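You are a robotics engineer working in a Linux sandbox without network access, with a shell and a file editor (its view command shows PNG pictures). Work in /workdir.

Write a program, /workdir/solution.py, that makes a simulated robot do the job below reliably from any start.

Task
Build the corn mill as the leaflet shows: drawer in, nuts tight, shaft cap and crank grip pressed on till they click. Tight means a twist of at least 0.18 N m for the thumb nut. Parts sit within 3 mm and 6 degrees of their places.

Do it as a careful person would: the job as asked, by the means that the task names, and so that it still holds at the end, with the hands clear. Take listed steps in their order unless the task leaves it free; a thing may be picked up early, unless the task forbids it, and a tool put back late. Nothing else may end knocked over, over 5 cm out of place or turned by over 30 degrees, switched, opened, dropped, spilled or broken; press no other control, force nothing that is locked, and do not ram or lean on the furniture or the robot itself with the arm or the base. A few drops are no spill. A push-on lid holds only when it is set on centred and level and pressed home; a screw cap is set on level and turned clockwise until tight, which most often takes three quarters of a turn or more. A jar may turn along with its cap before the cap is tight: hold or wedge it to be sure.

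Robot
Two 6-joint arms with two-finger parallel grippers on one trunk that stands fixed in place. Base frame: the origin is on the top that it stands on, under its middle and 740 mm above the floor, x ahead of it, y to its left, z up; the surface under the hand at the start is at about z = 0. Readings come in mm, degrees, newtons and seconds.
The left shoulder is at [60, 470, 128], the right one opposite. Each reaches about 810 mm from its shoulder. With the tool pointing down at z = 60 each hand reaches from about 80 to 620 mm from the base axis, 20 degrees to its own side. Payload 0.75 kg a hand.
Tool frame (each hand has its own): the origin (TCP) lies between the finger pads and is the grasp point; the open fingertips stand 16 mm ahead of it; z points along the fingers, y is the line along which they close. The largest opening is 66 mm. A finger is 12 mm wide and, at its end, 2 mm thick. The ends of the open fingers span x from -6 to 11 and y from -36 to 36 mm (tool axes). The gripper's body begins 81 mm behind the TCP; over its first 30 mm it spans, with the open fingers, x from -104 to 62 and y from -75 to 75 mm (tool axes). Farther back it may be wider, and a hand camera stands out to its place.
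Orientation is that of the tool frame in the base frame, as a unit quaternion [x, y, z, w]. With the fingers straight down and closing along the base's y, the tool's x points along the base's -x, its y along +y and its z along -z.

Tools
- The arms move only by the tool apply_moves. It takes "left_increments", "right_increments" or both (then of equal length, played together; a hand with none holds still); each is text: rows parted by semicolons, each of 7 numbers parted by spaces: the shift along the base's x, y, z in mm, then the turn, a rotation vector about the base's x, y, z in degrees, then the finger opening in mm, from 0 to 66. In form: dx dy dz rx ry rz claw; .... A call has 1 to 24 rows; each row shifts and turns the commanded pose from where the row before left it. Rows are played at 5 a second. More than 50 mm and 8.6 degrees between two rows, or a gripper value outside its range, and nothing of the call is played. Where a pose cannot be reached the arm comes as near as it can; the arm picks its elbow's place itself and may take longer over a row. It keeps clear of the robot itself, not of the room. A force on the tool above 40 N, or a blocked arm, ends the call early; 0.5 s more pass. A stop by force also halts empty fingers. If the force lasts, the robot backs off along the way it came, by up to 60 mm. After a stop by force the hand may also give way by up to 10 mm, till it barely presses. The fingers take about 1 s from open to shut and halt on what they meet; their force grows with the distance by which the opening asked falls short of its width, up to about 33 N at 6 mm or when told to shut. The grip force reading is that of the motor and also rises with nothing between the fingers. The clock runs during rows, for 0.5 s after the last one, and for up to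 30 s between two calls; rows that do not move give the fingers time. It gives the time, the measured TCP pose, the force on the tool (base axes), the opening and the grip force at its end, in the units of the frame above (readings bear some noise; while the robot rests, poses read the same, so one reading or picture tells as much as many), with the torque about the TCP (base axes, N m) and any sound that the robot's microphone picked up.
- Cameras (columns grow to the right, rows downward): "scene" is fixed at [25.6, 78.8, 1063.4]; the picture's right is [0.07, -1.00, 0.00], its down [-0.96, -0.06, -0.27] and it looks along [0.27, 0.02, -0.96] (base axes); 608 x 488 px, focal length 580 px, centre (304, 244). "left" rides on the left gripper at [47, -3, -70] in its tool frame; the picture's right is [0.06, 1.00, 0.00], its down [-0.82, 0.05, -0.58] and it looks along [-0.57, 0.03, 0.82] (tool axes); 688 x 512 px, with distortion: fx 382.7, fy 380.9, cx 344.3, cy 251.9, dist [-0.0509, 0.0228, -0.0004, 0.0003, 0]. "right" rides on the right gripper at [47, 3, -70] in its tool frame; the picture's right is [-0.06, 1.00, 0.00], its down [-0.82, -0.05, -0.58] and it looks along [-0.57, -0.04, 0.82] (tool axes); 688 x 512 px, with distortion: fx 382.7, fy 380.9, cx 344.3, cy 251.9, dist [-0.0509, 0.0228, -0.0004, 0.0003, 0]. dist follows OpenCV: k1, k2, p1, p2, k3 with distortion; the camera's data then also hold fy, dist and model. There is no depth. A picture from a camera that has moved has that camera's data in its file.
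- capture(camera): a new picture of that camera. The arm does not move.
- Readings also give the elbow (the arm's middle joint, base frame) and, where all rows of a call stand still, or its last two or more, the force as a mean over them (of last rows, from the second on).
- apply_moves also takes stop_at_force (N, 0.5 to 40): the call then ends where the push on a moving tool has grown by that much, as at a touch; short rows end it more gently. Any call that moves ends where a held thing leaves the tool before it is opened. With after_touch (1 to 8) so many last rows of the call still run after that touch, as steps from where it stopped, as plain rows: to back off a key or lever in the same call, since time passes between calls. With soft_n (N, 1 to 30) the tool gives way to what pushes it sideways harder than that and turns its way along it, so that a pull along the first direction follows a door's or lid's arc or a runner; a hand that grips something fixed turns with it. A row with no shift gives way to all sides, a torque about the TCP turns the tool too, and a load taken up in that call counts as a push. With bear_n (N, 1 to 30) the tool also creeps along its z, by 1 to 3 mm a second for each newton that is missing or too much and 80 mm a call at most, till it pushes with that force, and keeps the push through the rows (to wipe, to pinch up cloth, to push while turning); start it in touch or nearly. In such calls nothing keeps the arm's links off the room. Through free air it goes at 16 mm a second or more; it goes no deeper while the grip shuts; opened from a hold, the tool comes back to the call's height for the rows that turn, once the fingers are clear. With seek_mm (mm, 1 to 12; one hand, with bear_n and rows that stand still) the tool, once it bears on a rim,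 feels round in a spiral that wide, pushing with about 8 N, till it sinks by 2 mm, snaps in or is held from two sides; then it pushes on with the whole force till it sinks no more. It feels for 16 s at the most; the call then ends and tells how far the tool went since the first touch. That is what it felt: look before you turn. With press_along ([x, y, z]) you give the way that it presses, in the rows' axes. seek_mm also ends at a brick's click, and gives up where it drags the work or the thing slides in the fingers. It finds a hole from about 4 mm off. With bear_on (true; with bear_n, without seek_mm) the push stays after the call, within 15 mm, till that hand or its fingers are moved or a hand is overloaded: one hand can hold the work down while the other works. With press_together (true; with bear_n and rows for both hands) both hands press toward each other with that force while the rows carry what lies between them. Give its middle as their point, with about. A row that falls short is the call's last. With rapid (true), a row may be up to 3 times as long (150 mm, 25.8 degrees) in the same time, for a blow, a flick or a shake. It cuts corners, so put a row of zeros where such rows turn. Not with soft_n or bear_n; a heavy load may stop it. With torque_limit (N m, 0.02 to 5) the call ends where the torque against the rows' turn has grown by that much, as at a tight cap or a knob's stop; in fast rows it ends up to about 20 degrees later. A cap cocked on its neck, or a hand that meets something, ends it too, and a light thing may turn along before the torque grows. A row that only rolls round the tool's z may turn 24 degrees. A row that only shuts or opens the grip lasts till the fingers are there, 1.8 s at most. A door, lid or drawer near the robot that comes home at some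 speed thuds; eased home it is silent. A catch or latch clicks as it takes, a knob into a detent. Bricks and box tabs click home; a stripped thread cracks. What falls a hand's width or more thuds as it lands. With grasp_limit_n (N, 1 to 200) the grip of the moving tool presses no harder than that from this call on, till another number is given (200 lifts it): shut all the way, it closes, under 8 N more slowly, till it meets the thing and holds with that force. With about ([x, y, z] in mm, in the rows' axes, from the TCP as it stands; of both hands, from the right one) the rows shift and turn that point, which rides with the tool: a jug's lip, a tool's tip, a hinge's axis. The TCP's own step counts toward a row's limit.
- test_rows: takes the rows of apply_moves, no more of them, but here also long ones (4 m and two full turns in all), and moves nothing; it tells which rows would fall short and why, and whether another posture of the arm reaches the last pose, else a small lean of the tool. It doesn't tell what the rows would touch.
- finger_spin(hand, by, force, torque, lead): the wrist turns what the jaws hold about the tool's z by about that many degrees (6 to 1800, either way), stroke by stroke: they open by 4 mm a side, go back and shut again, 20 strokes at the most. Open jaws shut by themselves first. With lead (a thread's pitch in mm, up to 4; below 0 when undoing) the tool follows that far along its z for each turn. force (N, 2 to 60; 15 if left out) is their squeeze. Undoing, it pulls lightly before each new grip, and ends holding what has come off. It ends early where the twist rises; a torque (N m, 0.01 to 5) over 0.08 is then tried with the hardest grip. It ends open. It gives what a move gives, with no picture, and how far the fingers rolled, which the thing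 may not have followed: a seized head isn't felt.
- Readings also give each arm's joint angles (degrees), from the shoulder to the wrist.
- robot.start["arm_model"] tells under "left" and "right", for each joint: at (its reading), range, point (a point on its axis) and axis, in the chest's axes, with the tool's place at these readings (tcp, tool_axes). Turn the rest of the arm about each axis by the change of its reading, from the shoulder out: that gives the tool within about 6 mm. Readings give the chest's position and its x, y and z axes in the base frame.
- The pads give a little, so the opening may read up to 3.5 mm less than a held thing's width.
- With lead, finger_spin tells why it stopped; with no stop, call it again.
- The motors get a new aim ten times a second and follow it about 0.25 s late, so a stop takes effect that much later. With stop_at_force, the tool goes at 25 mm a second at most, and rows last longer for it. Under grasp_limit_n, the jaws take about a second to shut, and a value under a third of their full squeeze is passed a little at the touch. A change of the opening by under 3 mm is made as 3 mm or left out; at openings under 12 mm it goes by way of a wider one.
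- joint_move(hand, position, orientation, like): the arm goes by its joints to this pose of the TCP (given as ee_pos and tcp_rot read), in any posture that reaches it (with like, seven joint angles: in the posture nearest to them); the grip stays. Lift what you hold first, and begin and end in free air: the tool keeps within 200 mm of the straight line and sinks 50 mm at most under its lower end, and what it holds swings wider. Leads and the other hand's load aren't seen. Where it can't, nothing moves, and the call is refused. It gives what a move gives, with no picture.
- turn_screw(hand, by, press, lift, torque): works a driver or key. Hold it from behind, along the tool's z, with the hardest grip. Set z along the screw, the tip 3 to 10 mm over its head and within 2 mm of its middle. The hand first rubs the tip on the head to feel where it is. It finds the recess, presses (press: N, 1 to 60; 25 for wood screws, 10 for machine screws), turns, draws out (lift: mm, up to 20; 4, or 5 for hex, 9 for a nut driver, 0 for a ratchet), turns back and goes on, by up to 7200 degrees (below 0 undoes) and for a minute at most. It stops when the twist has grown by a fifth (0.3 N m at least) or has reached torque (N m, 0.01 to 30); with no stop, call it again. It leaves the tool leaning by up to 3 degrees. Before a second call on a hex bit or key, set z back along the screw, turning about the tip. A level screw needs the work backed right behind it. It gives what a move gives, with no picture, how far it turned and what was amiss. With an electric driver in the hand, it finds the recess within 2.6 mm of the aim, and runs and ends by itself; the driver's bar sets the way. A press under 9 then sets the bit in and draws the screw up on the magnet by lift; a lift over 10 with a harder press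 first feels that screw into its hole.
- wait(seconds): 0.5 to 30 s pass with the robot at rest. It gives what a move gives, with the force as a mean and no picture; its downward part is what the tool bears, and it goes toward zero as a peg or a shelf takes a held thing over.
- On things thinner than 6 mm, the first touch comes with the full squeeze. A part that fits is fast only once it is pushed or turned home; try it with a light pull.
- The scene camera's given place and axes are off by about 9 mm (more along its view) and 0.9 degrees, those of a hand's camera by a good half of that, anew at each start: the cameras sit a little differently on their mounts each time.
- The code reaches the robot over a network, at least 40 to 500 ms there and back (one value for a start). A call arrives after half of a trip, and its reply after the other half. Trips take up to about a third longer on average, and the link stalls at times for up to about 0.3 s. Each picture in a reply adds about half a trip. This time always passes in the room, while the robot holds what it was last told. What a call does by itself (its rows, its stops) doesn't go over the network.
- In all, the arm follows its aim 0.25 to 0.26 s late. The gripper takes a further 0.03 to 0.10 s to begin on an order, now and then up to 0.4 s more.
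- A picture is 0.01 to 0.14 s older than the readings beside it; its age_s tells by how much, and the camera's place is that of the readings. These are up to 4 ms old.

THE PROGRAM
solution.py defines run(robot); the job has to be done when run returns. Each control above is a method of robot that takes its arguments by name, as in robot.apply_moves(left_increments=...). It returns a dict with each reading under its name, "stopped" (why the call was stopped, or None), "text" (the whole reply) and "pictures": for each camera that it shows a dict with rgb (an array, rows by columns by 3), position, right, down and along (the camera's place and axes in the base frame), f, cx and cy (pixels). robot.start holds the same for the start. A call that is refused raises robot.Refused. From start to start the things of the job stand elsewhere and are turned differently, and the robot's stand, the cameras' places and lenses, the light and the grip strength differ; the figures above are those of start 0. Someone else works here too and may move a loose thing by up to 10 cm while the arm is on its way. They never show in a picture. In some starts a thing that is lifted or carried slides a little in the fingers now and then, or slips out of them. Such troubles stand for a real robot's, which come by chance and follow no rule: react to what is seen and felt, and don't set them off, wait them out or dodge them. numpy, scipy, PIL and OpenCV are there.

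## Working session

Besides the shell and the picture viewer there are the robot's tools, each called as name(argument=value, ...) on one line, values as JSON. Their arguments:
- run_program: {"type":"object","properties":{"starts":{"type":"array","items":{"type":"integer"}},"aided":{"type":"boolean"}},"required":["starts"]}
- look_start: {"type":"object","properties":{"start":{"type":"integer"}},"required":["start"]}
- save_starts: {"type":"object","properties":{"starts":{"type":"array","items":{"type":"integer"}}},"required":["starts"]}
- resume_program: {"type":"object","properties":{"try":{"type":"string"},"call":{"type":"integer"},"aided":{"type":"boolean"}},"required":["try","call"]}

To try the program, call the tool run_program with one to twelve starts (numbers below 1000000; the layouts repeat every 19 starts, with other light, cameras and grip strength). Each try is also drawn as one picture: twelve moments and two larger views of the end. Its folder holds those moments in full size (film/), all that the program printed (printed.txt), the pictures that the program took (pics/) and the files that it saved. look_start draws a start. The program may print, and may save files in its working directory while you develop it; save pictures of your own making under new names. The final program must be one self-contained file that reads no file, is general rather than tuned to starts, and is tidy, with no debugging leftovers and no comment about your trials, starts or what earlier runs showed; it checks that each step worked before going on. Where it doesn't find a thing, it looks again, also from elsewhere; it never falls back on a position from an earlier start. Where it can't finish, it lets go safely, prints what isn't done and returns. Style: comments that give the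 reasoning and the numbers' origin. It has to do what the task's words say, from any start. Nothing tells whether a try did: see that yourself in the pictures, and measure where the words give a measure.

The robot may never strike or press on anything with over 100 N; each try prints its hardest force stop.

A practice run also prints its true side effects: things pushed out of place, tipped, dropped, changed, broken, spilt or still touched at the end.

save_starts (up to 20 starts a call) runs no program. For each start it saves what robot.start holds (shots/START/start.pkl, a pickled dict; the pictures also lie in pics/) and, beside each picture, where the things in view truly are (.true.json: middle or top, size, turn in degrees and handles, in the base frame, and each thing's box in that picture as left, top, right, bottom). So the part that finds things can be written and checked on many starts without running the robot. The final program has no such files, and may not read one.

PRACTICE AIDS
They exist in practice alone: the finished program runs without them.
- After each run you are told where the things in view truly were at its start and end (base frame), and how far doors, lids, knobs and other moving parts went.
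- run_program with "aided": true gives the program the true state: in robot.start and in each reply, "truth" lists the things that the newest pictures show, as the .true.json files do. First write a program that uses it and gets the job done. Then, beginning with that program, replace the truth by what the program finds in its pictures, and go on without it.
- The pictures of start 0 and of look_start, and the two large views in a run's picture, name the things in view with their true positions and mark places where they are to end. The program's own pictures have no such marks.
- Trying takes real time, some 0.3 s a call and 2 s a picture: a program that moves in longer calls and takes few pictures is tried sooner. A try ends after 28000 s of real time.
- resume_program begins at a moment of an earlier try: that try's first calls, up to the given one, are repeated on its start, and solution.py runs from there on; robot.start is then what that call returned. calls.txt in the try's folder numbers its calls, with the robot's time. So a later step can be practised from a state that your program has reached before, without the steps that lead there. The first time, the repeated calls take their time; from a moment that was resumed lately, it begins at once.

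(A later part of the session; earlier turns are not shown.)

```bash
cd /workdir; sed -n 1600,1980p /tmp/built.py
```

```text
        if kind is DRAWER and thing.rest is not None:
            # Its knob may be hidden, so it is also tried about its last place.
            places += [near_to(view, kind, thing.rest) for view in views]
        weighed = [weigh(views, kind, place) for place in places]
        weighed = sorted(((merit - 0.02 * (lean_of(place) > 20), place) for merit, place in weighed),
                         key=lambda w: -w[0])
        if thing.haunt is not None and weighed and weighed[0][0] < 0.2:
            others = [propped(views, kind, place) for _, place in distinct(weighed)[:3]]
            weighed = sorted(weighed + [(merit - 0.06, place) for merit, place in others], key=lambda w: -w[0])
        weighed = [w for w in weighed if room(carry(w[1], skin(kind)), known) > -8]
        return weighed

    def detect(self, views, thing):
        """Look for one part in some pictures of the same ground. What these leave in doubt, its
        being there or which way up it is, is settled with two more from close by."""
        kind, tried = thing.kind, []
        for merit, place in self.candidates(views, thing):
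            point = carry(place, LOOKS[kind][2])
            if merit < -0.12 or len(tried) > 1:
                return
            if any(np.linalg.norm(point - other) < 25 for other in tried):
                continue
            tried.append(point)
            close = []
            if merit < 0.15 or thing.haunt is not None:
                arm = self.nearer(point)
                drop = next((drop for drop in (115, 135, 165) if self.view_of(arm, point, 0, drop) is not None), 190)
                close = [self.look_at(arm, point, side * np.sign(arm.shoulder[1]), drop) for side in (-25, 45)]
                close = [self.veil(view) for view in close if view is not None]
            if close:
                merit, place = next(iter(self.candidates(close + views, thing, point)), (-1.0, None))
            if merit > (-0.03 if close else 0.15):
                thing.rest = thing.place = place
                for view in views:
                    view.hidden |= view.cover(kind.shape, place)
                return

    def detect_all(self, views):
        views = [self.veil(view) for view in views]
        for part in sorted(self.parts, key=lambda t: list(LOOKS).index(t.kind)):
            if part.place is None and views:
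                self.detect(views, part)

    def forget_moved(self, views):
        """Take as lost the loose parts that these pictures should show plainly, and do not."""
        for part in self.parts:
            if part.place is None or part.fitted:
                continue
            kind = part.kind
            others = [t.seen_as() for t in [self.mill] + self.parts if t.place is not None and t is not part]
            plain = [view for view in views if np.linalg.norm(part.at - view.eye) < 400
                     and len(view.outline(kind.shape, part.place, others)[0])
                     > 0.7 * len(view.outline(kind.shape, part.place, framed=False)[0])]
            if plain and all(weigh([view], kind, part.place)[0] < -0.2 for view in plain):
                part.lose()

    def search(self, near):
        """Look round a point, and then ever farther from it, till the places of all parts are known."""
        for point in sweep(near):
            if all(part.place is not None for part in self.parts):
                return
            arm = self.nearer(point)
            views = [self.look_at(arm, point, side * np.sign(arm.shoulder[1])) for side in (0, 50)]
            views = [view for view in views if view is not None]
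            self.forget_moved(views)
            self.detect_all(views)
        missing = [part.kind.name for part in self.parts if part.place is None]
        if missing:
            raise Trouble("these are not found on the table: " + ", ".join(missing))

    def find_all(self):
        """Let both arms learn their errors on the body, then find each side's tray and parts."""
        if self.study_mill(self.right, (0, 35, -35), True) + self.study_mill(self.left, (0,)) < 3:
            raise Trouble("the two hands do not agree on the mill's place")
        sides = {}
        for arm, tray in zip((self.right, self.left), self.trays):
            side = np.sign(arm.shoulder[1])
            first = [self.look_at(arm, np.array([330.0, y * side, 0]), 25 * side) for y in (200, 330)]
            rough = find_tray([view for view in first if view is not None], side)
            if rough is None:
                raise Trouble(f"no tray is seen before the {arm.hand} hand")
            views = [self.look_at(arm, rough[:3, 3] + (x, 0, 0), turn * side)
                     for x, turn in ((40, 0), (20, 50), (-120, 0))]
            sides[arm] = [view for view in views if view is not None]
            found = find_tray([view for view in first + views if view is not None], side)
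            tray.place = rough if found is None else found
        for views in sides.values():
            self.detect_all(views)
        self.search(self.trays[1].at - (170, 0, 0))
        self.pegs = [Thing(PEG, part.place) for part in self.parts if part.kind is PILLAR]


# ----------------------------------------------------------------------------- taking and putting

def opening(kind):
    return min(66.0, kind.width + 18)


def hover(thing, tool):
    """How far above its hold a hand waits, with the fingertips just over the thing's top."""
    return max(14.0, thing.blocks()[:, 6].max() + 14 - carry(tool, (3.5, 0, 16))[2])


# To stand a fallen part up: the point of it that is taken, its width there, and the lean from
# which it will drop back on its foot when let go, with some margin.
RIGHTING = {SPRING: ((0, 0, 7), 15.6, 28), SHAFT: ((0, 0, 58), 9.8, 8), RING: ((0, 0, 20), 47.6, 32),
            HOPPER: ((0, 0, 14), 55.8, 27), PILLAR: ((0, 0, 50), 15.8, 3), NUT: ((0, 0, 10), 24.7, 22),
            COLLAR: ((0, 0, 11), 33.4, 35), GRIP: ((0, 0, 26), 30.0, 15), CAP: ((0, 0, 7), 18.0, 28),
            BRIDGE: ((0, 0, 6), 12.0, 45), CRANK: ((34, 0, 4), 11.0, 45)}
TWO_ENDED = (SPRING, RING, PILLAR, COLLAR, BRIDGE)    # these are the same either way up
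# Steps from that point to others, by which a long part can be drawn out of a tight place.
CLEARING_STEPS = {SHAFT: np.outer((-10, 15, 40), UP), PILLAR: np.outer((-38, -11, 16), UP),
                  BRIDGE: np.outer((-40, 0, 40), heading(0)), CRANK: np.outer((-10, 25), heading(0))}


class Hands(Finder):
    def awkwardness(self, arm, tool, rise, width, blocks):
        """What speaks against working at this pose and `rise` above it: little room, a twisted
        wrist, a stretched arm, a leaning hand, a miss there before."""
        high = drawn_back(tool, rise)
        if arm.joints_for(high) is None:
            return np.inf
        space = min(self.clear(arm, T, width, blocks) for T in (tool, high))
        if space < 1:
            return np.inf
        q, stretch = arm.joints_for(tool, 601.0), np.linalg.norm(carry(high, (0, 0, -200)) - arm.shoulder)
        missed = sum(np.linalg.norm(gap(tool, other)) < 25 for other in arm.misses)
        return (2 * max(0, 10 - space) + abs(q[5]) / 25 + max(0, abs(q[5]) - 150) + abs(q[3]) / 6
                + max(0, stretch - 560) / 3 + (180 - lean_of(tool)) / 3 + 60 * missed)

    def can_take(self, arm, thing):
        blocks, tools = self.blocks(thing, *self.trays), (thing.place @ hold for hold in thing.kind.holds)
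        return thing.upright and any(self.awkwardness(arm, T, hover(thing, T), opening(thing.kind), blocks) < np.inf
                                     for T in tools)

    def choose(self, arm, thing, places, rise, extra=lambda tool: 0):
        """The best way to hold a thing, given where it is and the places where it may go."""
        kind, blocks = thing.kind, self.blocks(thing, *self.trays)
        costs, best = {}, (np.inf, None, None)
        for hold in kind.holds:
            tool = thing.place @ hold
            if (180 - lean_of(tool)) / 1.5 > best[0]:
                continue
            first = self.awkwardness(arm, tool, hover(thing, tool), opening(kind), blocks)
            for place in places if first < best[0] else ():
                tool = place @ hold
                key = tuple(np.round(tool[:3].ravel(), 1))
                if key not in costs:
                    costs[key] = self.awkwardness(arm, tool, rise, kind.width + 9, blocks) + extra(tool)
                if first + costs[key] < best[0]:
                    best = (first + costs[key], hold, place)
        if best[1] is None:
            raise Trouble(f"the {arm.hand} hand finds no way to take the {kind.name}")
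        return best[1:]

    def take(self, arm, thing, hold, widths, rise):
        """Come down `rise` mm with open fingers and close them on a thing, whose width lies
        between two values."""
        goal, claw = thing.place @ hold, arm.claw
        try:
            arm.settle(drawn_back(goal, rise - 6), within=1.5, tries=3)
            arm.go(drawn_back(goal, 3), 12)
            arm.settle(goal, within=0.9, tries=4)
            closed = arm.grip(0)
            if not max(0.8, min(widths) - 4.8) < closed < max(widths) + 4:
                arm.misses.append(goal)
                arm.grip(claw)
                arm.go(drawn_back(goal, rise), 20)
                raise Trouble(f"the fingers closed to {closed:.1f} mm on the {thing.kind.name}")
        except Trouble:
            if not thing.fitted:
                thing.lose()
            raise
        # Closing centres the thing between the pads.
        arm.held, arm.hold = thing, inverse(arm.tool) @ thing.place
        arm.hold[1, 3] = inverse(hold)[1, 3]
        thing.rest, thing.seat = thing.rest if thing.fitted else thing.place, None

    def pick(self, arm, thing, hold):
        """Take a standing part and lift it clear of the tray's pegs."""
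        kind = thing.kind
        rise = hover(thing, thing.place @ hold)
        above = drawn_back(thing.place @ hold, rise)
        self.clear_for(arm)
        # Fingers that are nearly shut would hide most of a thing that is held by its wall.
        wide = kind.width < 5 and self.clear(arm, above, 66, self.blocks()) > 5
        self.travel(arm, above, 66 if wide else opening(kind))
        if not self.sight(snap(arm), thing):
            thing.lose()
            raise Trouble(f"the {kind.name} is no longer where it was")
        if arm.claw != opening(kind):
            arm.grip(opening(kind))
        self.take(arm, thing, hold, [kind.width], rise)
        arm.go(shifted(thing.place @ hold, 24 * UP), 15)

    def let_go(self, arm, rise):
        thing, tool = arm.held, arm.tool
        thing.place = tool @ arm.hold
        arm.relax()
        arm.grip(arm.width + 12)
        arm.held = None
        back = tool @ pose(at=(0, 0, -55))
        if thing.kind is HOPPER and arm.claw > 50 and arm.joints_for(back, 601.0) is not None:
            # It was held round its neck, and fingers that rose from there would tip the funnel over.
            arm.go(back, 15)
            tool, rise = back, rise - 30
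        while rise > 0 and arm.joints_for(drawn_back(tool, rise), 601.0) is None:
            rise -= 5
        arm.go(drawn_back(tool, max(rise, 0)), 20)

    def put(self, arm, place):
        """Stand the held thing on the table."""
        thing = arm.held
        thing.rest = place
        self.travel(arm, shifted(place, 14 * UP) @ inverse(arm.hold))
        self.sight_held(snap(arm))
        goal = place @ inverse(arm.hold)
        arm.go(shifted(goal, 5 * UP), 15)
        arm.advance(goal, -UP, 2.5, 4.0, press=True)
        thing.place = place
        self.let_go(arm, hover(thing, goal))
        thing.place = shifted(place, (thing.at - place[:3, 3]) * (1, 1, 0))

    def spots(self, mill_at, blocks):
        """Points of the table that both hands reach, and what speaks against each as a place to
        hand over, with the mill at mill_at: a long reach, little room, the mill under the arm."""
        points = grid(range(105, 340, 15), range(-90, 100, 15))
        reach = np.max([np.linalg.norm((points - arm.shoulder)[:, :2], axis=1) for arm in self.arms], axis=0)
        space = table_room(points, blocks)
        to_mill = (np.asarray(mill_at)[..., None, :] - points)[..., :2]
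        to_shoulder = unit((self.left.shoulder - points)[:, :2])
        beside = np.abs(to_mill[..., 0] * to_shoulder[:, 1] - to_mill[..., 1] * to_shoulder[:, 0])
        apart = np.linalg.norm(to_mill, axis=-1)
        cost = ((reach - 470) / 2 + 2 * np.maximum(0, reach - 530)
                + np.maximum(0, 65 - space) + np.maximum(0, 190 - apart))
        return points, cost + np.maximum(0, 100 - beside) / 3 + 999 * ((space < 35) | (apart < 135))

    def set_down(self, arm):
        """Get rid of a held part, if it can be done where it stood last. Should it have swung
        too far in the fingers to be stood up, it is laid down as it hangs."""
        thing, blocks = arm.held, self.blocks()
        mill_at = self.mill.haunt[:3] if self.mill.place is None else self.mill.at
        points, costs = self.spots(mill_at, self.blocks(self.mill))
        options = [(0.0, thing.rest)]
        for more, rot in ((30, thing.rest[:3, :3]), (200, (arm.tool @ arm.hold)[:3, :3])):
            for k, yaw in itertools.product(np.argsort(costs)[:24:4], range(0, 360, 30)):
                place = upright(*points[k], yaw) @ resting(thing.kind, rot)
                if room(carry(place, skin(thing.kind)), blocks) > 10:
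                    options.append((more + costs[k] / 5, place))
        blocks = self.blocks(*self.trays)
        _, place = min(options,
                       key=lambda o: o[0] + self.awkwardness(arm, o[1] @ inverse(arm.hold), 20, arm.width + 12, blocks))
        self.put(arm, place)
        if lean_of(place) > 3:
            thing.lose()

    def lower(self, arm):
        """The last resort: bring a held part straight down till it bears on something, and let go."""
        foot = carry(arm.tool @ arm.hold, skin(arm.held.kind))[:, 2].min()
        arm.advance(shifted(arm.tool, -foot * UP), -UP, 4.0, 5.0, press=True)
        self.let_go(arm, 40)

    def hand_over(self, thing):
        """The right hand stands a part on the table where the left hand can take it."""
        blocks = self.blocks(thing)
        points, costs = self.spots(self.mill.at, self.blocks(thing, self.mill))
        for k in np.argsort(costs)[:24:3]:
            places = [upright(*points[k], yaw) for yaw in range(0, 360, 15)]
            places = [T for T in places if room(carry(T, skin(thing.kind)), blocks) > 15 and (
                thing.kind.round or all(self.left.joints_for(T @ hold) is not None for hold in thing.kind.holds))]
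            try:
                hold, place = self.choose(self.right, thing, places, 35)
                self.choose(self.left, Thing(thing.kind, place), [place], 0)
            except Trouble:
                continue
            self.pick(self.right, thing, hold)
            return self.put(self.right, place)
        raise Trouble(f"there is no place to hand over the {thing.kind.name}")

    def headroom(self, tool, width):
        """How far the hand, from a little above its fingertips on, stays over table and trays."""
        points = hand_skin(round(width))
        points = carry(tool, points[points[:, 2] < -12])
        return min(points[:, 2].min(), room(points, np.vstack([tray.blocks() for tray in self.trays])))

    def righting_holds(self, kind, place):
        """The ways to take a fallen part: the tool's pose, the level axis about which the part has
        to be turned up, and how far the hand leans about that axis against the turn."""
        middle = carry(place, RIGHTING[kind][0])
        if lean_of(place) < 160:
            axes = [unit(np.cross(place[:3, 2], UP))]
        else:
            axes = [heading(a) for a in (range(0, 360, 30) if kind.round else yaw_of(place) + np.array([0, 180]))]
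        # A round part is taken across its axis, so the hand can lean; a long one only from above.
        for axis, lean, side in itertools.product(axes, (0, 15, 25, 35, 43) if kind.round else (0,), (-90, 90)):
            yaw = bearing(axis) + side + 90 * (not kind.round)
            tool = self.reaching(middle, turn(-lean * axis) @ pinch((0, 0, 0), yaw)[:3, :3])
            # The hopper's funnel is in the way of fingers that come from its side.
            if kind is not HOPPER or tool[:3, 2] @ place[:3, 2] > -0.45:
                yield tool, axis, lean, side

    def reaching(self, point, rot):
        """The pose of a hand, turned so, whose fingertips reach 7 mm past a point, or as far as
        the table lets them."""
        tool = pose(rot, point) @ pose(at=(-3.5, 0, -9))
        lowest = carry(tool, [(-2, 0, 16), (9, 0, 16)])[:, 2].min()
        return shifted(tool, UP * max(0.0, self.floor(point[None])[0] + 2 - lowest))

    def low_awkwardness(self, arm, tool, rise, claw, blocks):
        return self.awkwardness(arm, tool, rise, claw, blocks) if self.headroom(tool, claw) > 4 else np.inf

    def lay_down(self, arm, thing, hold, rot, claw, next_holds=()):
        """The cost and the hand's pose of the easiest way to bring a held part, turned so, just over
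        the table at a free spot; one of next_holds, if any are given, has to be possible there."""
        kind, blocks = thing.kind, self.blocks(thing)
        points, costs = self.spots(self.mill.at, self.blocks(thing, self.mill))
        costs = costs + 3 * np.maximum(0, 85 - table_room(points, blocks))
        place, options = resting(kind, rot), [(np.inf, None)]
        place = shifted(place, UP * max(0.0, 3 - carry(place @ hold, hand_skin(round(claw)))[:, 2].min()))
        place = shifted(place, -carry(place, LOOKS[kind][2]) * (1, 1, 0))
        for k, yaw in itertools.product(np.argsort(costs)[:21:5], range(0, 360, 30)):
            there = upright(*points[k], yaw) @ place
            if room(carry(there, skin(kind)), blocks) > 10:
                rise = hover(Thing(kind, there), there @ hold) + 10
                cost = self.low_awkwardness(arm, there @ hold, rise, claw, blocks) + costs[k] / 5
                if next_holds and cost < np.inf:
                    cost += min([200] + [self.low_awkwardness(arm, there @ other, 30, claw, blocks)
                                         for other in next_holds])
                options.append((cost, there @ hold))
        return min(options, key=lambda option: option[0])

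    def righting_plans(self, arm, thing, place):
        """Ever better plans that turn a part, lying at this place, most nearly by a quarter turn
        toward upright: cost, that place, the part's width, the hand's poses to take and to leave it."""
        kind, loose = thing.kind, self.blocks(thing, *self.trays)
        _, width, slack = RIGHTING[kind]
        need, best, known, claw = min(lean_of(place), 96.0), np.inf, {}, min(66.0, width + 17)
        for tool, axis, lean, side in self.righting_holds(kind, place):
            first = self.low_awkwardness(arm, tool, hover(thing, tool), claw, loose)
            for angle in {min(need, lean + more) for more in (30, 40, 47, 53)}:
                cost = first + 2 * (need - angle)
                if cost < best and need - angle <= slack + 6 * (need > 95.9):
                    key = (lean, side, angle, kind.round or round(bearing(axis)))
                    if key not in known:
                        known[key] = self.lay_down(arm, thing, inverse(place) @ tool,
                                                   turn(angle * axis) @ place[:3, :3], claw)
                    if cost + known[key][0] < best:
                        best = cost + known[key][0]
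                        yield best, place, [width], tool, known[key][1]

    def clearing_plans(self, arm, thing):
        """Plans, as above, that take a part anyhow and only carry it to where there is more room."""
        kind, place, loose = thing.kind, thing.place, self.blocks(thing, *self.trays)
        points, ways = carry(place, skin(kind)), []
        middles = [carry(place, np.add(RIGHTING[kind][0], step)) for step in CLEARING_STEPS.get(kind, [0])]
        for middle, yaw, lean in itertools.product(middles, range(0, 360, 15), (0, 20, -20, 40, -40)):
            near = points[np.abs((points - middle) @ heading(yaw)) < 30]
            width = max(np.ptp(near @ heading(yaw + 90)), RIGHTING[kind][1])
            if width < RIGHTING[kind][1] + 15:
                tool = self.reaching(middle, pinch((0, 0, 0), yaw, lean)[:3, :3])
                cost = self.low_awkwardness(arm, tool, hover(thing, tool), min(66.0, width + 17), loose)
                ways.append((cost + width, tool, width))
        leaning = [] if thing.upright else [way[0] for way in self.righting_holds(kind, place)
                                            if way[2] > 30 or not kind.round]
        after = [inverse(place) @ tool for tool in leaning[:4]]
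        for first, tool, width in sorted(ways, key=lambda way: way[0])[:3]:
            cost, leave = self.lay_down(arm, thing, inverse(place) @ tool, place[:3, :3], min(66.0, width + 17), after)
            if first + cost < np.inf:
                yield first + cost, place, [8.0, width], tool, leave

    def make_room(self, thing):
        """Stand a loose part that hems this one in aside, at a free spot away from the mill."""
        trays = np.vstack([tray.blocks() for tray in self.trays])
        others = [t for t in self.parts if t is not thing and not t.fitted]
        apart = {other: table_room(carry(other.place, skin(other.kind)), thing.blocks()).min() for other in others}
        for other, arm in itertools.product(sorted(others, key=apart.get), self.arms):
            if apart[other] < 45 and self.can_take(arm, other):
                points = other.at * (1, 1, 0) + grid(range(-180, 181, 20), range(-180, 181, 20))
                wide = np.linalg.norm(skin(other.kind)[:, :2], axis=1).max()
                costs = (np.linalg.norm(points - other.at, axis=1) / 4
                         + np.maximum(0, 330 - np.linalg.norm(points - self.mill.at, axis=1))
```

```bash
cd /workdir; sed -n 1980,2330p /tmp/built.py
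```

```text
                         + np.maximum(0, 330 - np.linalg.norm(points - self.mill.at, axis=1))
                         + 3 * np.maximum(0, wide + 60 - table_room(points, self.blocks(other, *self.trays))))
                # Not on a tray's rim, nor out beyond the right tray, where a cloth lies.
                costs += 999 * ((np.abs(table_room(points, trays)) < wide + 12)
                                | (points[:, 1] < self.trays[0].at[1] - 110))
                points[:, 2] = self.floor(points)
                places = [upright(*points[k], yaw_of(other.place)) for k in np.argsort(costs)[:12]]
                hold, place = self.choose(arm, other, places, 30)
                self.pick(arm, other, hold)
                return self.put(arm, place)
        raise Trouble(f"the {thing.kind.name} cannot be taken where it is")

    def right_up(self, thing):
        """Turn a fallen part by up to a quarter turn toward upright and set it down again, or at
        least get it out of a place that is too tight for that."""
        kind, plans = thing.kind, []
        arms = [arm for arm in self.arms if arm.range_to(thing.at) < 680 and kind in RIGHTING]
        if not thing.upright:
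            places = [thing.place] + [thing.place @ pose(turn([180, 0, 0]), kind.height * UP)] * (kind in TWO_ENDED)
            plans = [(*plan, arm)
                     for arm in arms for place in places for plan in self.righting_plans(arm, thing, place)]
        plans = plans or [(*plan, arm) for arm in arms for plan in self.clearing_plans(arm, thing)]
        if not plans:
            return self.make_room(thing)
        _, thing.place, widths, tool, leave, arm = min(plans, key=lambda plan: plan[0])
        hold = inverse(thing.place) @ tool
        self.clear_for(arm)
        view = self.look_at(arm, carry(thing.place, LOOKS[kind][2]), 0, 125)
        if view is not None and not self.sight(view, thing):
            thing.lose()
            raise Trouble(f"the {kind.name} is no longer where it lay")
        rise = hover(thing, thing.place @ hold)
        self.travel(arm, drawn_back(thing.place @ hold, rise), min(66.0, max(widths) + 17))
        self.take(arm, thing, hold, widths, rise)
        arm.go(shifted(arm.tool, 24 * UP), 15)
        self.put(arm, leave @ inverse(hold))
        thing.lose()


# ------------------------------------------------------------------------------- placing the body

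def beyond(excess):
    return (excess > 0) * (2500 + 150 * excess)


class Stand(Hands):
    """Brings the body to where the left hand can work on it from straight above."""

    slides = 0    # how often it has been slid for the present purpose

    def plan_stand(self, with_lane, gain):
        """The points over which to slide the body to the best stand. That is 300 to 370 mm from
        the left shoulder, near a place for handing over and, at first, has a free lane in front
        of its opening. The drawer passes over the trays' rims, so those may lie in the lane."""
        arm, now = self.left, self.mill.place
        fitted = [part for part in self.parts if part.fitted]
        blocks = self.blocks(self.mill, *fitted)
        xs, ys = (now[k, 3] + 8 * np.arange(np.ceil((a - now[k, 3]) / 8), (b - now[k, 3]) / 8)
                  for k, a, b in ((0, 100, 560), (1, -140, 400)))
        stands = grid(xs, ys)
        outline = np.vstack([skin(MILL)[::2]]
                            + [carry(part.seat, skin(DRAWER))[::2] for part in fitted if part.kind is DRAWER])
        outline = cv2.convexHull(outline[:, :2].astype(np.float32))[:, 0]
        foot = np.vstack([np.linspace(a, b, 1 + int(np.linalg.norm(b - a) / 14), False)
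                          for a, b in zip(outline, np.roll(outline, 1, 0))])
        space = np.min([table_room(stands + now[:3, :2] @ p, blocks) for p in foot], axis=0)

        reach = np.linalg.norm((stands - arm.shoulder)[:, :2], axis=1)
        moved = np.linalg.norm((stands - now[:3, 3])[:, :2], axis=1)
        cost = 3 * np.maximum(0, reach - 370) + 3 * np.maximum(0, 300 - reach) + 0.3 * moved + gain * (moved > 1)
        cost += self.spots(stands, blocks)[1].min(axis=1) + 2 * np.maximum(0, 30 - space)
        # What is beyond a limit costs much, yet is still better than giving up.
        cost += beyond(12 - space) * (moved > 1) + beyond(reach - (520 if with_lane else 420))
        if with_lane:
            drawer = next(part for part in self.parts if part.kind is DRAWER)
            beside = self.blocks(self.mill, drawer, *self.trays)
            lane = np.min([table_room(stands + now[:3, :3] @ p, beside)
                           for p in grid(range(-52, 53, 26), range(-225, -64, 20))], axis=0)
            hand = np.linalg.norm((stands + now[:3, :3] @ (0, -195, 0) - arm.shoulder)[:, :2], axis=1)
            cost += 4 * np.maximum(0, 30 - lane) + 2 * np.maximum(0, hand - 500)
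            cost += beyond(10 - lane) + beyond(np.abs(hand - 387) - 168)    # the hand works from 219 to 555 mm out

        least, chart = min(space[moved.argmin()] - 2, 12), space.reshape(len(xs), len(ys)).astype(np.float32)
        regions = cv2.connectedComponents((chart >= least).astype(np.uint8), connectivity=4)[1].ravel()
        cost += 99999 * (regions != regions[moved.argmin()])

        def free(a, b):
            cells = (np.linspace(a, b, 30)[..., :2] - (xs[0], ys[0])) / 8
            return cv2.remap(chart, cells[..., ::-1].reshape(30, -1, 2).astype(np.float32), None, cv2.INTER_LINEAR,
                             borderMode=cv2.BORDER_REPLICATE).min(axis=0) >= least

        corners = stands[free(now[:3, 3], stands) & (space > 12)]
        for k in np.argsort(cost)[:300]:
            if cost[k] > 9000:
                break
            if free(now[:3, 3], stands[k]).all():
                return [stands[k]] if moved[k] > 1 else []
            through = corners[free(corners, stands[k])] if len(corners) else corners
            if len(through):
                detour = np.linalg.norm(through - now[:3, 3], axis=1) + np.linalg.norm(through - stands[k], axis=1)
                return [through[(detour - 3 * np.minimum(table_room(through, blocks), 120)).argmin()], stands[k]]
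        raise Trouble("there is no free place for the mill")

    def grasp_to_slide(self, way):
        """The tool pose, in the body's frame, and the post that it takes: the pin, or a rod where
        the pin is out of reach. The hand stands upright and closes along the pull: so the pads
        cannot slip off, and they keep the body from tipping."""
        arm, mill, options = self.left, self.mill, []
        others = self.blocks(mill)
        for x in (0, ROD, -ROD):
            rods = mill.blocks()[[k for k, at in ((4, ROD), (5, -ROD)) if at != x]]
            for yaw, lean in itertools.product((*range(-120, -59, 10), *range(60, 121, 10)), (0, 8, 16)):
                tool = pinch(carry(mill.place, (x, 0, 90 + lean / 3)), bearing(way) + yaw, lean)
                if self.clear(arm, tool, 26, np.vstack([rods, others])) > 2.5:
                    cost = abs(x) + abs(abs(yaw) - 90) + 3 * lean + abs(arm.joints_for(tool, 601.0)[5]) / 10
                    options.append((cost, inverse(mill.place) @ tool, x))
        if not options:
            raise Trouble("the mill's body is out of reach")
        return min(options, key=lambda option: option[0])[1:]

    def slide_mill(self, to):
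        """The body weighs some 2.5 kg, too much to lift, so it is drawn over the table."""
        arm, mill = self.left, self.mill
        grasp, post = self.grasp_to_slide(to - mill.at)
        self.clear_for(arm)
        self.travel(arm, raised(arm, mill.place @ grasp, 215), 26)
        self.mill_picture(arm)
        tool, way = mill.place @ grasp, (to - mill.at) * (1, 1, 0)
        way *= min(1.0, (90 if post else 140) / np.linalg.norm(way))    # it turns as it goes, most when drawn by a rod
        for rise in (60, 35, 12):
            arm.go(raised(arm, tool, tool[2, 3] + rise), 20)
        arm.settle(tool, within=1.5, tries=3)
        if not 4 < arm.grip(0) < 13:
            arm.grip(26)
            raise Trouble("the fingers did not close on the mill's pin")
        lead, along, stopped = np.array([0, 0, 8.0]), unit(way), True
        for _ in range(30):
            gone = arm.tool[:3, 3] - tool[:3, 3]
            left = (way - gone) @ along
            if left < 6 or gone[2] > 9 or arm.width < 3:
                break
            # The hand draws up by some 10 N, which eases the friction, and its order runs ahead.
            if stopped:
                arm.move(shifted(tool, gone * (1, 1, 0) + lead[2] * UP), 8, learn=False)
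            aim = tool[:3, 3] + along * (gone @ along + min(left, 20))
            stopped = arm.move(pose(tool[:3, :3], aim + lead), 6, learn=False)
            miss = (aim - arm.tool[:3, 3]) * (1, 1, 0)
            lead = lead + np.clip(0.6 * miss, -8, 8) * (not stopped)
            lead[2] = np.clip(lead[2] + 0.4 * (arm.force[2] + 11), 0, 18)
        moved = (arm.tool[:3, 3] - tool[:3, 3]) * (1, 1, 0)
        arm.go(shifted(tool, moved), 10, learn=False)
        arm.relax()
        arm.grip(30)
        self.put_mill(shifted(mill.place, moved))
        self.mark = None
        arm.go(shifted(arm.tool, 50 * UP), 20)
        arm.go(raised(arm, arm.tool, 225), 30)
        view = self.look_at(arm, mill.at + 60 * UP, 0, 215)
        if view is not None:
            turned = [nudged(mill.place, np.r_[np.zeros(5), yaw], carry(mill.place, (post, 0, 0)))
                      for yaw in range(-85, 86, 5)]
            self.put_mill(levelled(max((slide(view, BODY, T, 12, blur=2) for T in turned), key=lambda t: t[1])[0], 0.0))
        if view is None or not self.sight_mill(view, True):
            self.lose_mill()
            raise Trouble("the mill is not seen after sliding it")

    def place_mill(self, with_lane):
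        # The longer it takes, the more a stand has to gain over the present one.
        while self.slides < 14:
            stops = self.plan_stand(with_lane, 60 * 1.7 ** max(0, self.slides - 1))
            if not stops:
                return
            self.slides += 1
            self.slide_mill(stops[0])


# ---------------------------------------------------------------------------------------- the job

DRAWER_SEAT = upright(0, -17.5, 13.3)
SHAFT_TOP = 216.0     # with the shaft on its spring
CRANK_YAW = -30.0     # in the leaflet's view from above it points 30 degrees to the front of the bridge
# Sideways offsets (mm) to try, one after the other, when a hole does not take its pin.
PROBES = [np.zeros(3)] * 2 + [r * heading(a + 20 * r)
                              for r, step in ((1.2, 90), (2.4, 60)) for a in range(0, 360, step)]


def at(x, z, yaw=0.0):
    return upright(x, 0, z, yaw)


class Job(Stand):
    def ready(self, thing):
        """See to it that a part stands where the left hand can take it."""
        for last in [False] * 5 + [True]:
            for part in [thing] + self.parts:
                if part.place is None:
                    self.search(part.haunt[:3] * (1, 1, 0))
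            takers = [arm for arm in self.arms if self.can_take(arm, thing)]
            if takers or thing.fitted:
                break
            if last:
                raise Trouble(f"the {thing.kind.name} cannot be stood up")
            self.right_up(thing)
        if self.right in takers and (self.left not in takers or self.left.range_to(thing.at) > 560):
            self.hand_over(thing)

    def seat(self, thing, seat):
        thing.seat, thing.place = seat, self.mill.place @ seat

    # The drawer

    def pusher(self, y):
        """The easiest pose with the fingertips in front of the drawer's knob and just above its foot."""
        blocks = self.blocks(*self.trays, *(part for part in self.parts if part.kind is DRAWER))
        tools = [pinch(carry(self.mill.place, (0, y, 30)), yaw_of(self.mill.place) + 90 + yaw)
                 for yaw in (0, 180, 90, -90)]
        costs = [self.awkwardness(self.left, tool, 30, 0, blocks) + 8 * k for k, tool in enumerate(tools)]
        if min(costs) == np.inf:
            raise Trouble("the left hand cannot get in front of the drawer")
        return tools[int(np.argmin(costs))]

    def front_picture(self):
        """A picture of the mill's front from as straight before it as the wrist can turn."""
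        arm, knob = self.left, carry(self.mill.place, (0, -80, 10))
        for aside in (0, 25, -25, 50, -50, 70, -70):
            toward = yaw_of(self.mill.place) + 90 + aside
            point = knob - 30 * heading(toward)
            side = wrap(toward - bearing(point - arm.shoulder))
            view = self.look_at(arm, point, side, 125) if abs(side) < 160 else None
            if view is not None:
                return self.checked(view)
        raise Trouble("the mill's front cannot be looked at")

    def feed_drawer(self, drawer):
        """Hold the drawer by its front wall and feed it into the opening, which leaves it only 2 mm
        all round, out of the camera's sight. So it goes in askew, an upper corner first, with 6 to
        8 mm of room. That corner is then borne against the opening's, where it stays while the
        drawer is set straight. The deck stops the inner finger when 34 mm are still to go."""
        arm = self.left

        def inside(depth, out=-2.0, askew=0.0):
            aside = np.interp(out, (-6, -3, 1.5), (-8, -3, 1.5))
            corner = pose(turn([0, 0, 6 * askew]) @ turn([-10 * askew, 0, 0]), (53.3 + aside, depth - 65, 66 + out))
            return self.mill.place @ corner @ pose(at=(-51, -70.5, -49))

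        def feed(stage, pace):
            # Friction alone holds the hand back by 7 mm at most.
            goal = inside(*stage) @ inverse(arm.hold)
            arm.go(goal, pace, learn=False)
            if (goal - arm.tool)[:3, 3] @ self.mill.place[:3, 1] > 11:
                raise Trouble("the drawer has run against the rim of its opening")

        self.ready(drawer)
        self.place_mill(True)
        self.front_picture()
        hold, _ = self.choose(arm, drawer, [inside(-14, -6, 1)], 40)
        self.pick(arm, drawer, hold)
        self.travel(arm, shifted(inside(-16, -6, 1), 30 * UP) @ inverse(arm.hold))
        self.check_held(snap(arm))
        arm.go(inside(-12, -6, 1) @ inverse(arm.hold), 15)
        arm.settle(inside(-8, -6, 1) @ inverse(arm.hold), carry(arm.hold, (51, 70, 49)), 0.9, 5)
        try:
            for stage in ((7, -6, 1), (7, 3, 1), (12, 3, 0.6), (18, 2, 0.3), (28, 0, 0), (22, -2, 0)):
                feed(stage, 8)
            # If it is in, the opening's sides keep the wrist from swinging it, and that joint lags.
            lags = []
            for angle in (4, -8, 4):
                arm.roll(angle, 2)
                lags.append(arm.order[5] - arm.q[5])
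            if lags[0] - lags[1] < 1.2:
                raise Trouble("the drawer has not found its opening")
            for depth in (45, 65, 84):
                feed((depth, -2.5), 12)
        except Trouble:
            # It has to be out from under the deck before the hand may rise.
            if arm.held is not None:
                arm.misses.append(inside(-14, -6, 1) @ hold)
                arm.go(inside(-25, -3) @ inverse(arm.hold), 10, learn=False)
            raise
        self.let_go(arm, 50)
        self.seat(drawer, shifted(DRAWER_SEAT, (0, -36, 0)))

    def drawer_gap(self, drawer):
        """Measure how far the drawer stands out of its opening; None if it is not seen there."""
        view, offs = self.front_picture(), np.arange(-3, 100, 0.5)
        places = [self.mill.place @ shifted(DRAWER_SEAT, (0, -off, 0)) for off in offs]
        k, score = self.best_of(view, drawer, places)
        # The empty opening has much the same edges, but no brass knob.
        knob = view.read(view.coloured(BRASS), view.project(carry(places[k], circle(0, -63, 30, 5)))).mean()
        if score < (0.3 if knob > 0.4 else 0.5):
            return None
        self.seat(drawer, shifted(DRAWER_SEAT, (0, -offs[k] * (offs[k] > 2.5), 0)))
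        return offs[k]

    def close_drawer(self, drawer):
        """Push the drawer home by its knob with the shut fingers, and see that it is."""
        arm = self.left
        for give in (6.0, 9.0, 12.0):
            start = drawer.seat[1, 3] - 98
            tool, inward = self.pusher(start), self.mill.place[:3, 1]
            self.travel(arm, tool, 0)
            arm.advance(shifted(tool, (-96 - start) * inward), inward, 6.0, give, press=True, learn=False)
            arm.go(shifted(arm.tool, 15 * UP - 20 * inward), 20)
            off = self.drawer_gap(drawer)
            if off is None:
                drawer.lose()
                raise Trouble("the drawer is not seen in its opening")
            if off <= 2.5:
                return
        raise Trouble("the drawer does not close")

    def put_drawer_in(self, drawer):
        if drawer.place is None and np.linalg.norm(drawer.haunt[:2] - self.mill.at[:2]) < 130:
            self.drawer_gap(drawer)    # lost so near, it may be in the opening
        if not drawer.fitted:
            self.feed_drawer(drawer)
        self.close_drawer(drawer)
        self.slides = 0

    # Parts that go on from above

    def thread(self, seat, gate):
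        """Bring the held part's hole over the tip of a pin, at the height `gate`, and down past it."""
        arm, above = self.left, gate - seat[2, 3]
        for probe in PROBES:
            self.check_held(self.mill_picture(arm))
            goal = shifted(self.mill.place @ seat, probe) @ inverse(arm.hold)
            arm.settle(shifted(goal, (above + 3) * UP), arm.hold[:3, 3], 0.6, 7)
            left = arm.advance(shifted(goal, (above - 8) * UP), -UP, 2.5, 7.0, learn=False)
            if left < 2:
                return
            arm.go(shifted(goal, (above + 8) * UP), 10, learn=False)
        self.mark = None
        raise Trouble(f"the {arm.held.kind.name} does not go over its pin")

    def bring(self, thing, seat, gates, cost=lambda tool: 0.0):
        """Fetch a part and lower it over the pins' tips, at the heights `gates`, onto a seat in the
        mill. Tell that seat, turned as the part has been set on."""
        arm = self.left
        self.ready(thing)
        places = [self.mill.place @ seat @ upright(0, 0, 0, yaw) for yaw in np.arange(0, 360, thing.kind.period)]
        inward, rise = self.mill.at - places[0][:3, 3], gates[0] - seat[2, 3] + 10

        def costs(tool):
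            # Off the middle, the camera should look toward the mill so as to see enough of it.
            away = abs(wrap(bearing(-tool[:3, 0]) - bearing(inward))) if np.hypot(*inward[:2]) > 20 else 0.0
            return cost(tool) + away / 8

        hold, place = self.choose(arm, thing, places, rise, costs)
        seat = inverse(self.mill.place) @ place
        self.pick(arm, thing, hold)
```

```bash
cd /workdir; sed -n 2330,2630p /tmp/built.py
```

```text
        self.pick(arm, thing, hold)
        self.travel(arm, shifted(self.mill.place @ seat, rise * UP) @ inverse(arm.hold))
        for gate in gates:
            goal = shifted(self.mill.place @ seat, (gate - seat[2, 3] + 10) * UP) @ inverse(arm.hold)
            if arm.tool[2, 3] > goal[2, 3] + 8:
                arm.go(goal, 12, learn=False)
            self.thread(seat, gate)
        goal = self.mill.place @ seat @ inverse(arm.hold)
        if arm.tool[2, 3] > goal[2, 3] + 14:
            arm.go(shifted(goal, 8 * UP), 10, learn=False)
        # A hole that bears against one side of its pin may catch on a step of it.
        for probe in PROBES[1:7]:
            left = arm.advance(shifted(goal, probe), -UP, 3.0, 8.0, learn=False)
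            if left < 5:
                break
            arm.go(shifted(goal, (left + 4) * UP), 10, learn=False)
        return seat

    def height_on_pin(self, thing, seat, share=0.33):
        """How far a part is seen above a seat; None if it is not on that pin. One picture that shows
        it down there is enough; what seems amiss in one is looked at from other sides."""
        arm, height = self.left, None
        self.seat(thing, seat)
        for side in (None, 0, 50, -50):
            view = snap(arm) if side is None else self.look_at(arm, thing.at + thing.kind.height * UP / 2, side, 150)
            if view is None:
                continue
            found = self.sight_fitted(self.checked(view), thing)
            if found.share > share and found.count > 8:
                height = found.place[2, 3] - thing.at[2]
                if height < 3.6:
                    return 0.0
        if height is None:
            thing.lose()
        else:
            self.seat(thing, shifted(seat, height * UP))
        return height

    def check_seat(self, thing, seat):
        if self.height_on_pin(thing, seat) != 0:
            raise Trouble(f"the {thing.kind.name} is not seen on its seat")

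    def stack(self, thing, seat, gates, fall=0.0, cost=lambda tool: 0.0):
        """Set a part on. Where the hand cannot follow it right down, it slides the last `fall` mm."""
        lost_there = thing.place is None and np.linalg.norm(thing.haunt[:2] - (self.mill.place @ seat)[:2, 3]) < 25
        if (lost_there or thing.fitted) and self.height_on_pin(thing, seat, 0.5 if lost_there else 0.33) == 0:
            return
        seat = shifted(self.bring(thing, shifted(seat, fall * UP), gates, cost), -fall * UP)
        self.let_go(self.left, 30)
        self.check_seat(thing, seat)

    def screw_on(self, nut, seat):
        """The nut slides down its rod till 7 mm above the bridge, where it takes the thread, of
        about 1.1 mm pitch. From there it is turned by strokes of the wrist, some seven of them."""
        arm, claw = self.left, NUT.width + 13
        if not nut.fitted or nut.seat[2, 3] > seat[2, 3] + 10:
            self.stack(nut, shifted(seat, 7 * UP), [ROD_TOP], 2, lambda tool: 99 * (180 - lean_of(tool)))

        def over(yaw, rise=0.0):
            # The fingertips stay 9 mm above the bridge, on which they must not catch.
            return pointing(carry(self.mill.place @ seat, (0, 0, 25 + rise)), yaw)

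        def take_nut(roll):
            # A nut held off the wrist's axis drags the whole mill along, so each grip is aimed anew.
            arm.roll(facing - arm.q[5])
            self.mill_picture(arm)
            arm.roll(roll - arm.q[5])
            miss = arm.settle(over(bearing(-arm.tool[:3, 0])), (0, 0, 10), 0.6, 6)
            self.mark = None
            if miss > 3 or abs(arm.grip(0) - NUT.width) > 3.5:
                arm.grip(claw)
                raise Trouble("the fingers did not close on the thumb nut")

        def free_nut():
            # The open hand spins back above the nut, where a finger cannot catch on it.
            arm.relax()
            arm.grip(claw)
            arm.settle(over(bearing(-arm.tool[:3, 0]), 11), within=2.5, tries=3)

        def holds_twist():
            # 0.18 N m is asked; about 0.06 of the reading is the wrist's own friction.
            twists = []
            while len(twists) < 18 and max(twists, default=0) < 0.33:
                arm.roll(-2, 2)
                twists.append(arm.twist)
            return max(twists) > 0.27

        inward = bearing(self.mill.at - nut.at)
        yaw = min((inward + aside for aside in (0, 20, -20)),
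                  key=lambda a: self.awkwardness(arm, over(a), 20, claw, self.blocks(nut)))
        self.travel(arm, over(yaw, 20), claw)
        arm.go(over(yaw, 10), 12)
        facing = arm.q[5]
        for _ in range(13):
            take_nut(166)
            # The wrist runs on for 0.25 s after a stop. At 40 degrees a second the pads bear that.
            stopped = arm.roll(-166 - arm.q[5], 8, torque_limit=0.12)
            free_nut()
            if stopped:
                take_nut(np.clip(facing, -110, 160))
                tight = holds_twist()
                free_nut()
                if tight:
                    break
        else:
            raise Trouble("the thumb nut turns without getting tight")
        arm.roll(facing - arm.q[5])
        arm.go(shifted(arm.tool, 14 * UP), 20)
        self.check_seat(nut, seat)

    def fit_crank(self, crank, seat):
        """The crank's hexagon has only 2 degrees of play. So it is borne down on the shaft's and
        turned till it drops on, within a sixth of a turn; then both are turned to their place."""
        arm = self.left
        rest = shifted(seat, 19 * UP) @ upright(0, 0, 0, -30)

        def wound_up(tool):
            # The wrist needs room to turn on either way.
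            q = arm.joints_for(tool, 601.0)
            return 0 if q is None else max(0, abs(q[5]) - 80)

        def aim(yaw, z):
            return self.mill.place @ seat @ upright(0, 0, z, yaw) @ inverse(arm.hold)

        def height():
            return (inverse(self.mill.place @ seat) @ arm.tool @ arm.hold)[2, 3]

        self.bring(crank, rest, [SHAFT_TOP], wound_up)
        for yaw in (*range(-30, 41, 5), *range(35, -41, -5)):
            arm.go(aim(yaw, 9), 5, learn=False)
            if height() < 13.5:
                break
        else:
            raise Trouble("the crank does not drop on the shaft's hexagon")
        left = arm.advance(aim(yaw, 0), -UP, 3.0, 8.0, learn=False)
        if left > 5:
            raise Trouble("the crank sticks on the shaft")
        arm.go(aim(0, 1), 10, learn=False)
        self.check_held(self.mill_picture(arm))
        arm.go(aim(0, 1), 10, learn=False)
        self.let_go(arm, 30)
        self.check_seat(crank, seat)

    def measure_crank(self, crank):
        """The crank turns freely with the shaft and sags on it, so it is measured whenever that
        counts. Tell where the tip of its pin is in the mill."""
        for side in (0, 45, -45):
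            view = self.look_at(self.left, carry(crank.place, (THROW / 2, 0, 8)), side, 125)
            if view is None:
                continue
            self.checked(view)
            places = [crank.place @ upright(0, 0, 0, yaw) for yaw in range(-180, 180, 2)]
            guess, behind = places[self.best_of(view, crank, places)[0]], self.screens(view, crank)
            found = fit([view], CRANK.shape, guess, doubt_at(guess, guess, (0.5, 0.5, 1.0), (1.0, 2.5, 3.0)),
                        behind, (5, 3, 2))
            seen = inverse(self.mill.place) @ found.place
            if found.share > 0.4 and found.count > 25:
                self.seat(crank, at(0, crank.seat[2, 3], yaw_of(seen)))
                return carry(seen, (THROW, 0, 24))
        raise Trouble("the crank is not seen on the shaft")

    def press_on(self, thing, seat, gate, sag):
        """Set a push fit on its pin, which gives way by up to `sag` mm, and press it till it snaps."""
        arm = self.left

        def press(goal):
            snaps = arm.snaps
            for depth in range(3, 37, 3):    # about 3 N harder each time
                stopped = arm.move(shifted(goal, -depth * UP), 10, learn=False)
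                thing.snapped = arm.snaps > snaps
                if thing.snapped or stopped or arm.tool[2, 3] < goal[2, 3] - sag:
                    break

        if not thing.snapped:
            seat = shifted(self.bring(thing, shifted(seat, 2 * UP), [gate]), -2 * UP)
            press(self.mill.place @ seat @ inverse(arm.hold))
            self.let_go(arm, 30)
            self.seat(thing, seat)
        if not thing.snapped:
            # It slides between the pads before it snaps, so the shut fingertips press on its top.
            self.mill_picture(arm)
            tool = pinch(thing.at + thing.kind.height * UP, bearing(-arm.tool[:3, 0]))
            self.travel(arm, shifted(tool, 12 * UP), 0)
            arm.settle(shifted(tool, 6 * UP), (3.5, 0, 16), 0.8)
            press(tool)
            arm.go(shifted(tool, 15 * UP), 15, learn=False)
        if not thing.snapped:
            raise Trouble(f"the {thing.kind.name} does not snap on")

    def press_grip_on(self, grip, crank):
        if not grip.snapped:
            self.ready(grip)
            x, y, tip = self.measure_crank(crank)
            self.press_on(grip, upright(x, y, tip - 16), tip, 13)

    def turn_crank(self, grip, crank):
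        """Should the pressing have turned the crank, lead it back by its grip."""
        arm = self.left
        for _ in range(4):
            x, y, tip = self.measure_crank(crank)
            self.seat(grip, upright(x, y, tip - 16))
            off = wrap(CRANK_YAW - yaw_of(crank.seat))
            if abs(off) < 1.3:    # 1.8 mm at the grip
                return
            hold, _ = self.choose(arm, grip, [grip.place], 20, lambda tool: 99 * (180 - lean_of(tool)))
            tool = grip.place @ hold
            self.travel(arm, drawn_back(tool, hover(grip, tool)), opening(GRIP))
            arm.settle(tool, within=0.9, tries=4)
            arm.grip(0)
            for angle in np.linspace(0, off, 2 + int(abs(off) / 6))[1:]:
                goal = nudged(tool, np.r_[np.zeros(5), angle], self.mill.at)
                arm.go(pose(tool[:3, :3], goal[:3, 3]), 6, learn=False)
            arm.settle(pose(tool[:3, :3], goal[:3, 3]), within=0.7, tries=4)
            arm.relax()
            arm.grip(opening(GRIP))
            arm.go(shifted(arm.tool, 35 * UP), 20)
        raise Trouble("the crank does not stay at its angle")

    def check_drawer(self, drawer):
        off = self.drawer_gap(drawer)
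        if off is None:
            raise Trouble("the drawer is not seen in its opening")
        if off > 1.5:
            self.close_drawer(drawer)

    # The whole

    def steps(self):
        """The steps in the leaflet's order. The seats' heights add up from the deck and the parts' own.
        The spring and the ring burr slide the last way alone, as fingers would meet the deck's collar."""
        (drawer, spring, shaft, ring, hopper, pillar, other_pillar,
         bridge, nut, other_nut, collar, crank, grip, cap) = self.parts
        return [("find the parts", self.find_all),
                ("put the drawer in", self.put_drawer_in, drawer),
                ("place the body", self.place_mill, False),
                ("set the spring on", self.stack, spring, at(0, 76), [PIN_TOP], 9),
                ("set the burr shaft on", self.stack, shaft, at(0, 90), [PIN_TOP]),
                ("set the ring burr on", self.stack, ring, at(0, 76), [SHAFT_TOP, 117], 23),
                ("set the hopper on", self.stack, hopper, at(0, 86), [SHAFT_TOP, 116]),
                ("set the first pillar on", self.stack, pillar, at(ROD, 76), [ROD_TOP]),
                ("set the second pillar on", self.stack, other_pillar, at(-ROD, 76), [ROD_TOP]),
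                ("set the bridge on", self.stack, bridge, at(0, 154), [SHAFT_TOP, ROD_TOP]),
                ("tighten the first nut", self.screw_on, nut, at(ROD, 166)),
                ("tighten the second nut", self.screw_on, other_nut, at(-ROD, 166)),
                ("set the collar on", self.stack, collar, at(0, 166), [SHAFT_TOP]),
                ("set the crank on", self.fit_crank, crank, at(0, 188, CRANK_YAW)),
                ("press the shaft cap on", self.press_on, cap, at(0, 206), SHAFT_TOP, 4),
                ("press the crank grip on", self.press_grip_on, grip, crank),
                ("turn the crank to its place", self.turn_crank, grip, crank),
                ("see that the drawer has stayed in", self.check_drawer, drawer)]

    def recover(self):
        """Empty both hands, lift them, and see to it that the mill's place is known."""
        for arm in self.arms:
            if arm.held is not None:
                self.set_down(arm)
            self.rise(arm)
        if self.mill.place is not None and self.mark is None and not self.study_mill(self.left, (0, 45), True):
            self.lose_mill()
        if self.mill.place is None:
            self.find_mill()

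    def attempt(self, step, *arguments):
        for last in [False] * 5 + [True]:
            try:
                self.recover()
                return step(*arguments)
            except Trouble as trouble:
                if last:
                    raise

    def park(self):
        """Leave both hands empty and well clear of the mill; tell whether that could be done."""
        for empty in (self.set_down, self.lower, self.lower):
            with contextlib.suppress(Trouble):
                for arm in self.arms:
                    if arm.held is not None:
                        empty(arm)
                for arm in self.arms:
                    self.clear_for(arm)
                return True
        return False


def run(robot):
    job = Job(robot)
    steps = job.steps()
    try:
        while steps:
            job.attempt(*steps[0][1:])
            steps.pop(0)
        print("The mill is built.")
    except Trouble as trouble:
        print(f"Stopped, since {trouble}. Not done: " + "; ".join(step[0] for step in steps) + ".")
    finally:
        if not job.park():
            print("The hands could not be parked.")
```

```bash
cd /workdir; cp -r src /tmp/src_before_final; grep -n "note(" src/*.py | cut -c1-200; cat dev/ed.py; grep -n '^# ---' /tmp/built.py | awk '{print length($0)-length($1)+1, $0}' | cut -c1-140
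```

```text
src/50_arm.py:120:                note("stopped", reply["stopped"], self.width, self.force)
src/72_look.py:94:        note("mill", found.share, found.count, gap(found.place, guess), view=view, items=[(body, found.place, behind)])
src/72_look.py:135:        note("sight " + thing.kind.name, found.share, found.count, gap(found.place, guess), colour, view=view, items=[(shape, found.place, behind)])
src/72_look.py:162:        note("held " + arm.held.kind.name, found.share, found.count, arm.width, gap(inverse(view.tool) @ found.place, arm.hold), view=view, items=[(shape, found.place, behind)])
src/72_look.py:178:        note("fitted " + thing.kind.name, found.share, found.count, gap(found.place, guess), view=view, items=[(shape, found.place, behind)])
src/75_find.py:163:    note("tray", side, best[0], best[1] is not None and np.r_[best[1][:2, 3], yaw_of(best[1])])
src/75_find.py:205:        note("spot mill", best.share, best.count, view=view, items=[(body, best.place, ())] if best.count else [])
src/75_find.py:221:                note("gold", front)
src/75_find.py:261:        note("detect " + kind.name, near is not None, *(np.r_[100 * m, T[:2, 3], lean_of(T)].astype(int).tolist() for m, T in weighed[:3]),
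src/75_find.py:306:            note("still", kind.name, np.array([100 * weigh([view], kind, part.place)[0] for view in plain]))
src/78_hands.py:130:        note("put", gap(arm.tool, goal)[2], arm.force)
src/78_hands.py:317:        note("righting", kind.name, arm.hand, min(p[0] for p in plans), widths, np.r_[lean_of(thing.place), 180 - lean_of(tool), 180 - lean_of(leave), lean_of(leave @ inverse(tool)
src/79_stand.py:113:            note("pull", bool(stopped), left, gone[2], lead, arm.force, arm.width)
src/79_stand.py:127:            note("turned", yaw_of(mill.place) - yaw_of(turned[17]))
src/79_stand.py:136:            note("stand", self.mill.at[:2], *(p[:2] for p in stops))
src/80_job.py:76:            note("feed", stage, gap(inverse(self.mill.place) @ arm.tool @ arm.hold, inverse(self.mill.place) @ inside(*stage)), arm.force)
src/80_job.py:97:            note("swing", np.array(lags))
src/80_job.py:118:        note("drawer gap", offs[k], score, knob, view=view, items=[(DRAWER.shape, places[k], self.screens(view, drawer))])
src/80_job.py:132:            note("push", arm.force)
src/80_job.py:159:            note("over", gap(arm.tool, shifted(goal, (above + 3) * UP)))
src/80_job.py:161:            note("gate", gate, probe[:2], left, arm.force)
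src/80_job.py:196:            note("seat", left, probe[:2], arm.force)
src/80_job.py:252:            note("aim", gap(arm.tool, over(bearing(-arm.tool[:3, 0]))), self.mill.at[:2], yaw_of(self.mill.place))
src/80_job.py:270:            note("tight", np.array(twists) * 100, arm.width)
src/80_job.py:283:            note("stroke", arm.q[5], bool(stopped), arm.width)
src/80_job.py:317:            note("hex", yaw, height(), arm.force)
src/80_job.py:323:        note("crank seat", left)
src/80_job.py:345:            note("crank", found.share, found.count, yaw_of(seen), carry(seen, (THROW, 0, 24)), view=view, items=[(CRANK.shape, found.place, behind)])
src/80_job.py:359:                note("press", depth, gap(arm.tool, goal)[:3], arm.force, arm.snaps)
src/80_job.py:459:                note("TROUBLE", trouble)
def sub(f,a,b):
    f='/workdir/src/'+[n for n in __import__('os').listdir('/workdir/src') if n.startswith(str(f)) and n.endswith('.py')][0]
    s=open(f).read(); assert s.count(a)==1,(f,s.count(a),a); open(f,'w').write(s.replace(a,b))
def between(f,a,b,new):
    f='/workdir/src/'+[n for n in __import__('os').listdir('/workdir/src') if n.startswith(str(f)) and n.endswith('.py')][0]
    s=open(f).read(); i=s.index(a); j=s.index(b,i+1) if b else len(s); open(f,'w').write(s[:i]+new+s[j:])
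98 17:# ------------------------------------------------------------------------------------------ poses
98 98:# ----------------------------------------------------------------------------------------- solids
98 258:# --------------------------------------------------------------------------------------- pictures
103 493:# ------------------------------------------------------------------------------------ the mill's parts
98 609:# ------------------------------------------------------------------------------------------- arms
98 822:# -------------------------------------------------------------------------------------- clearance
98 933:# ------------------------------------------------------------------------------------ calibration
95 1041:# ------------------------------------------------------------------------------- getting about
98 1171:# ---------------------------------------------------------------------------------------- looking
98 1355:# ---------------------------------------------------------------------------------------- finding
98 1692:# ----------------------------------------------------------------------------- taking and putting
98 2019:# ------------------------------------------------------------------------------- placing the body
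98 2156:# ---------------------------------------------------------------------------------------- the job
```

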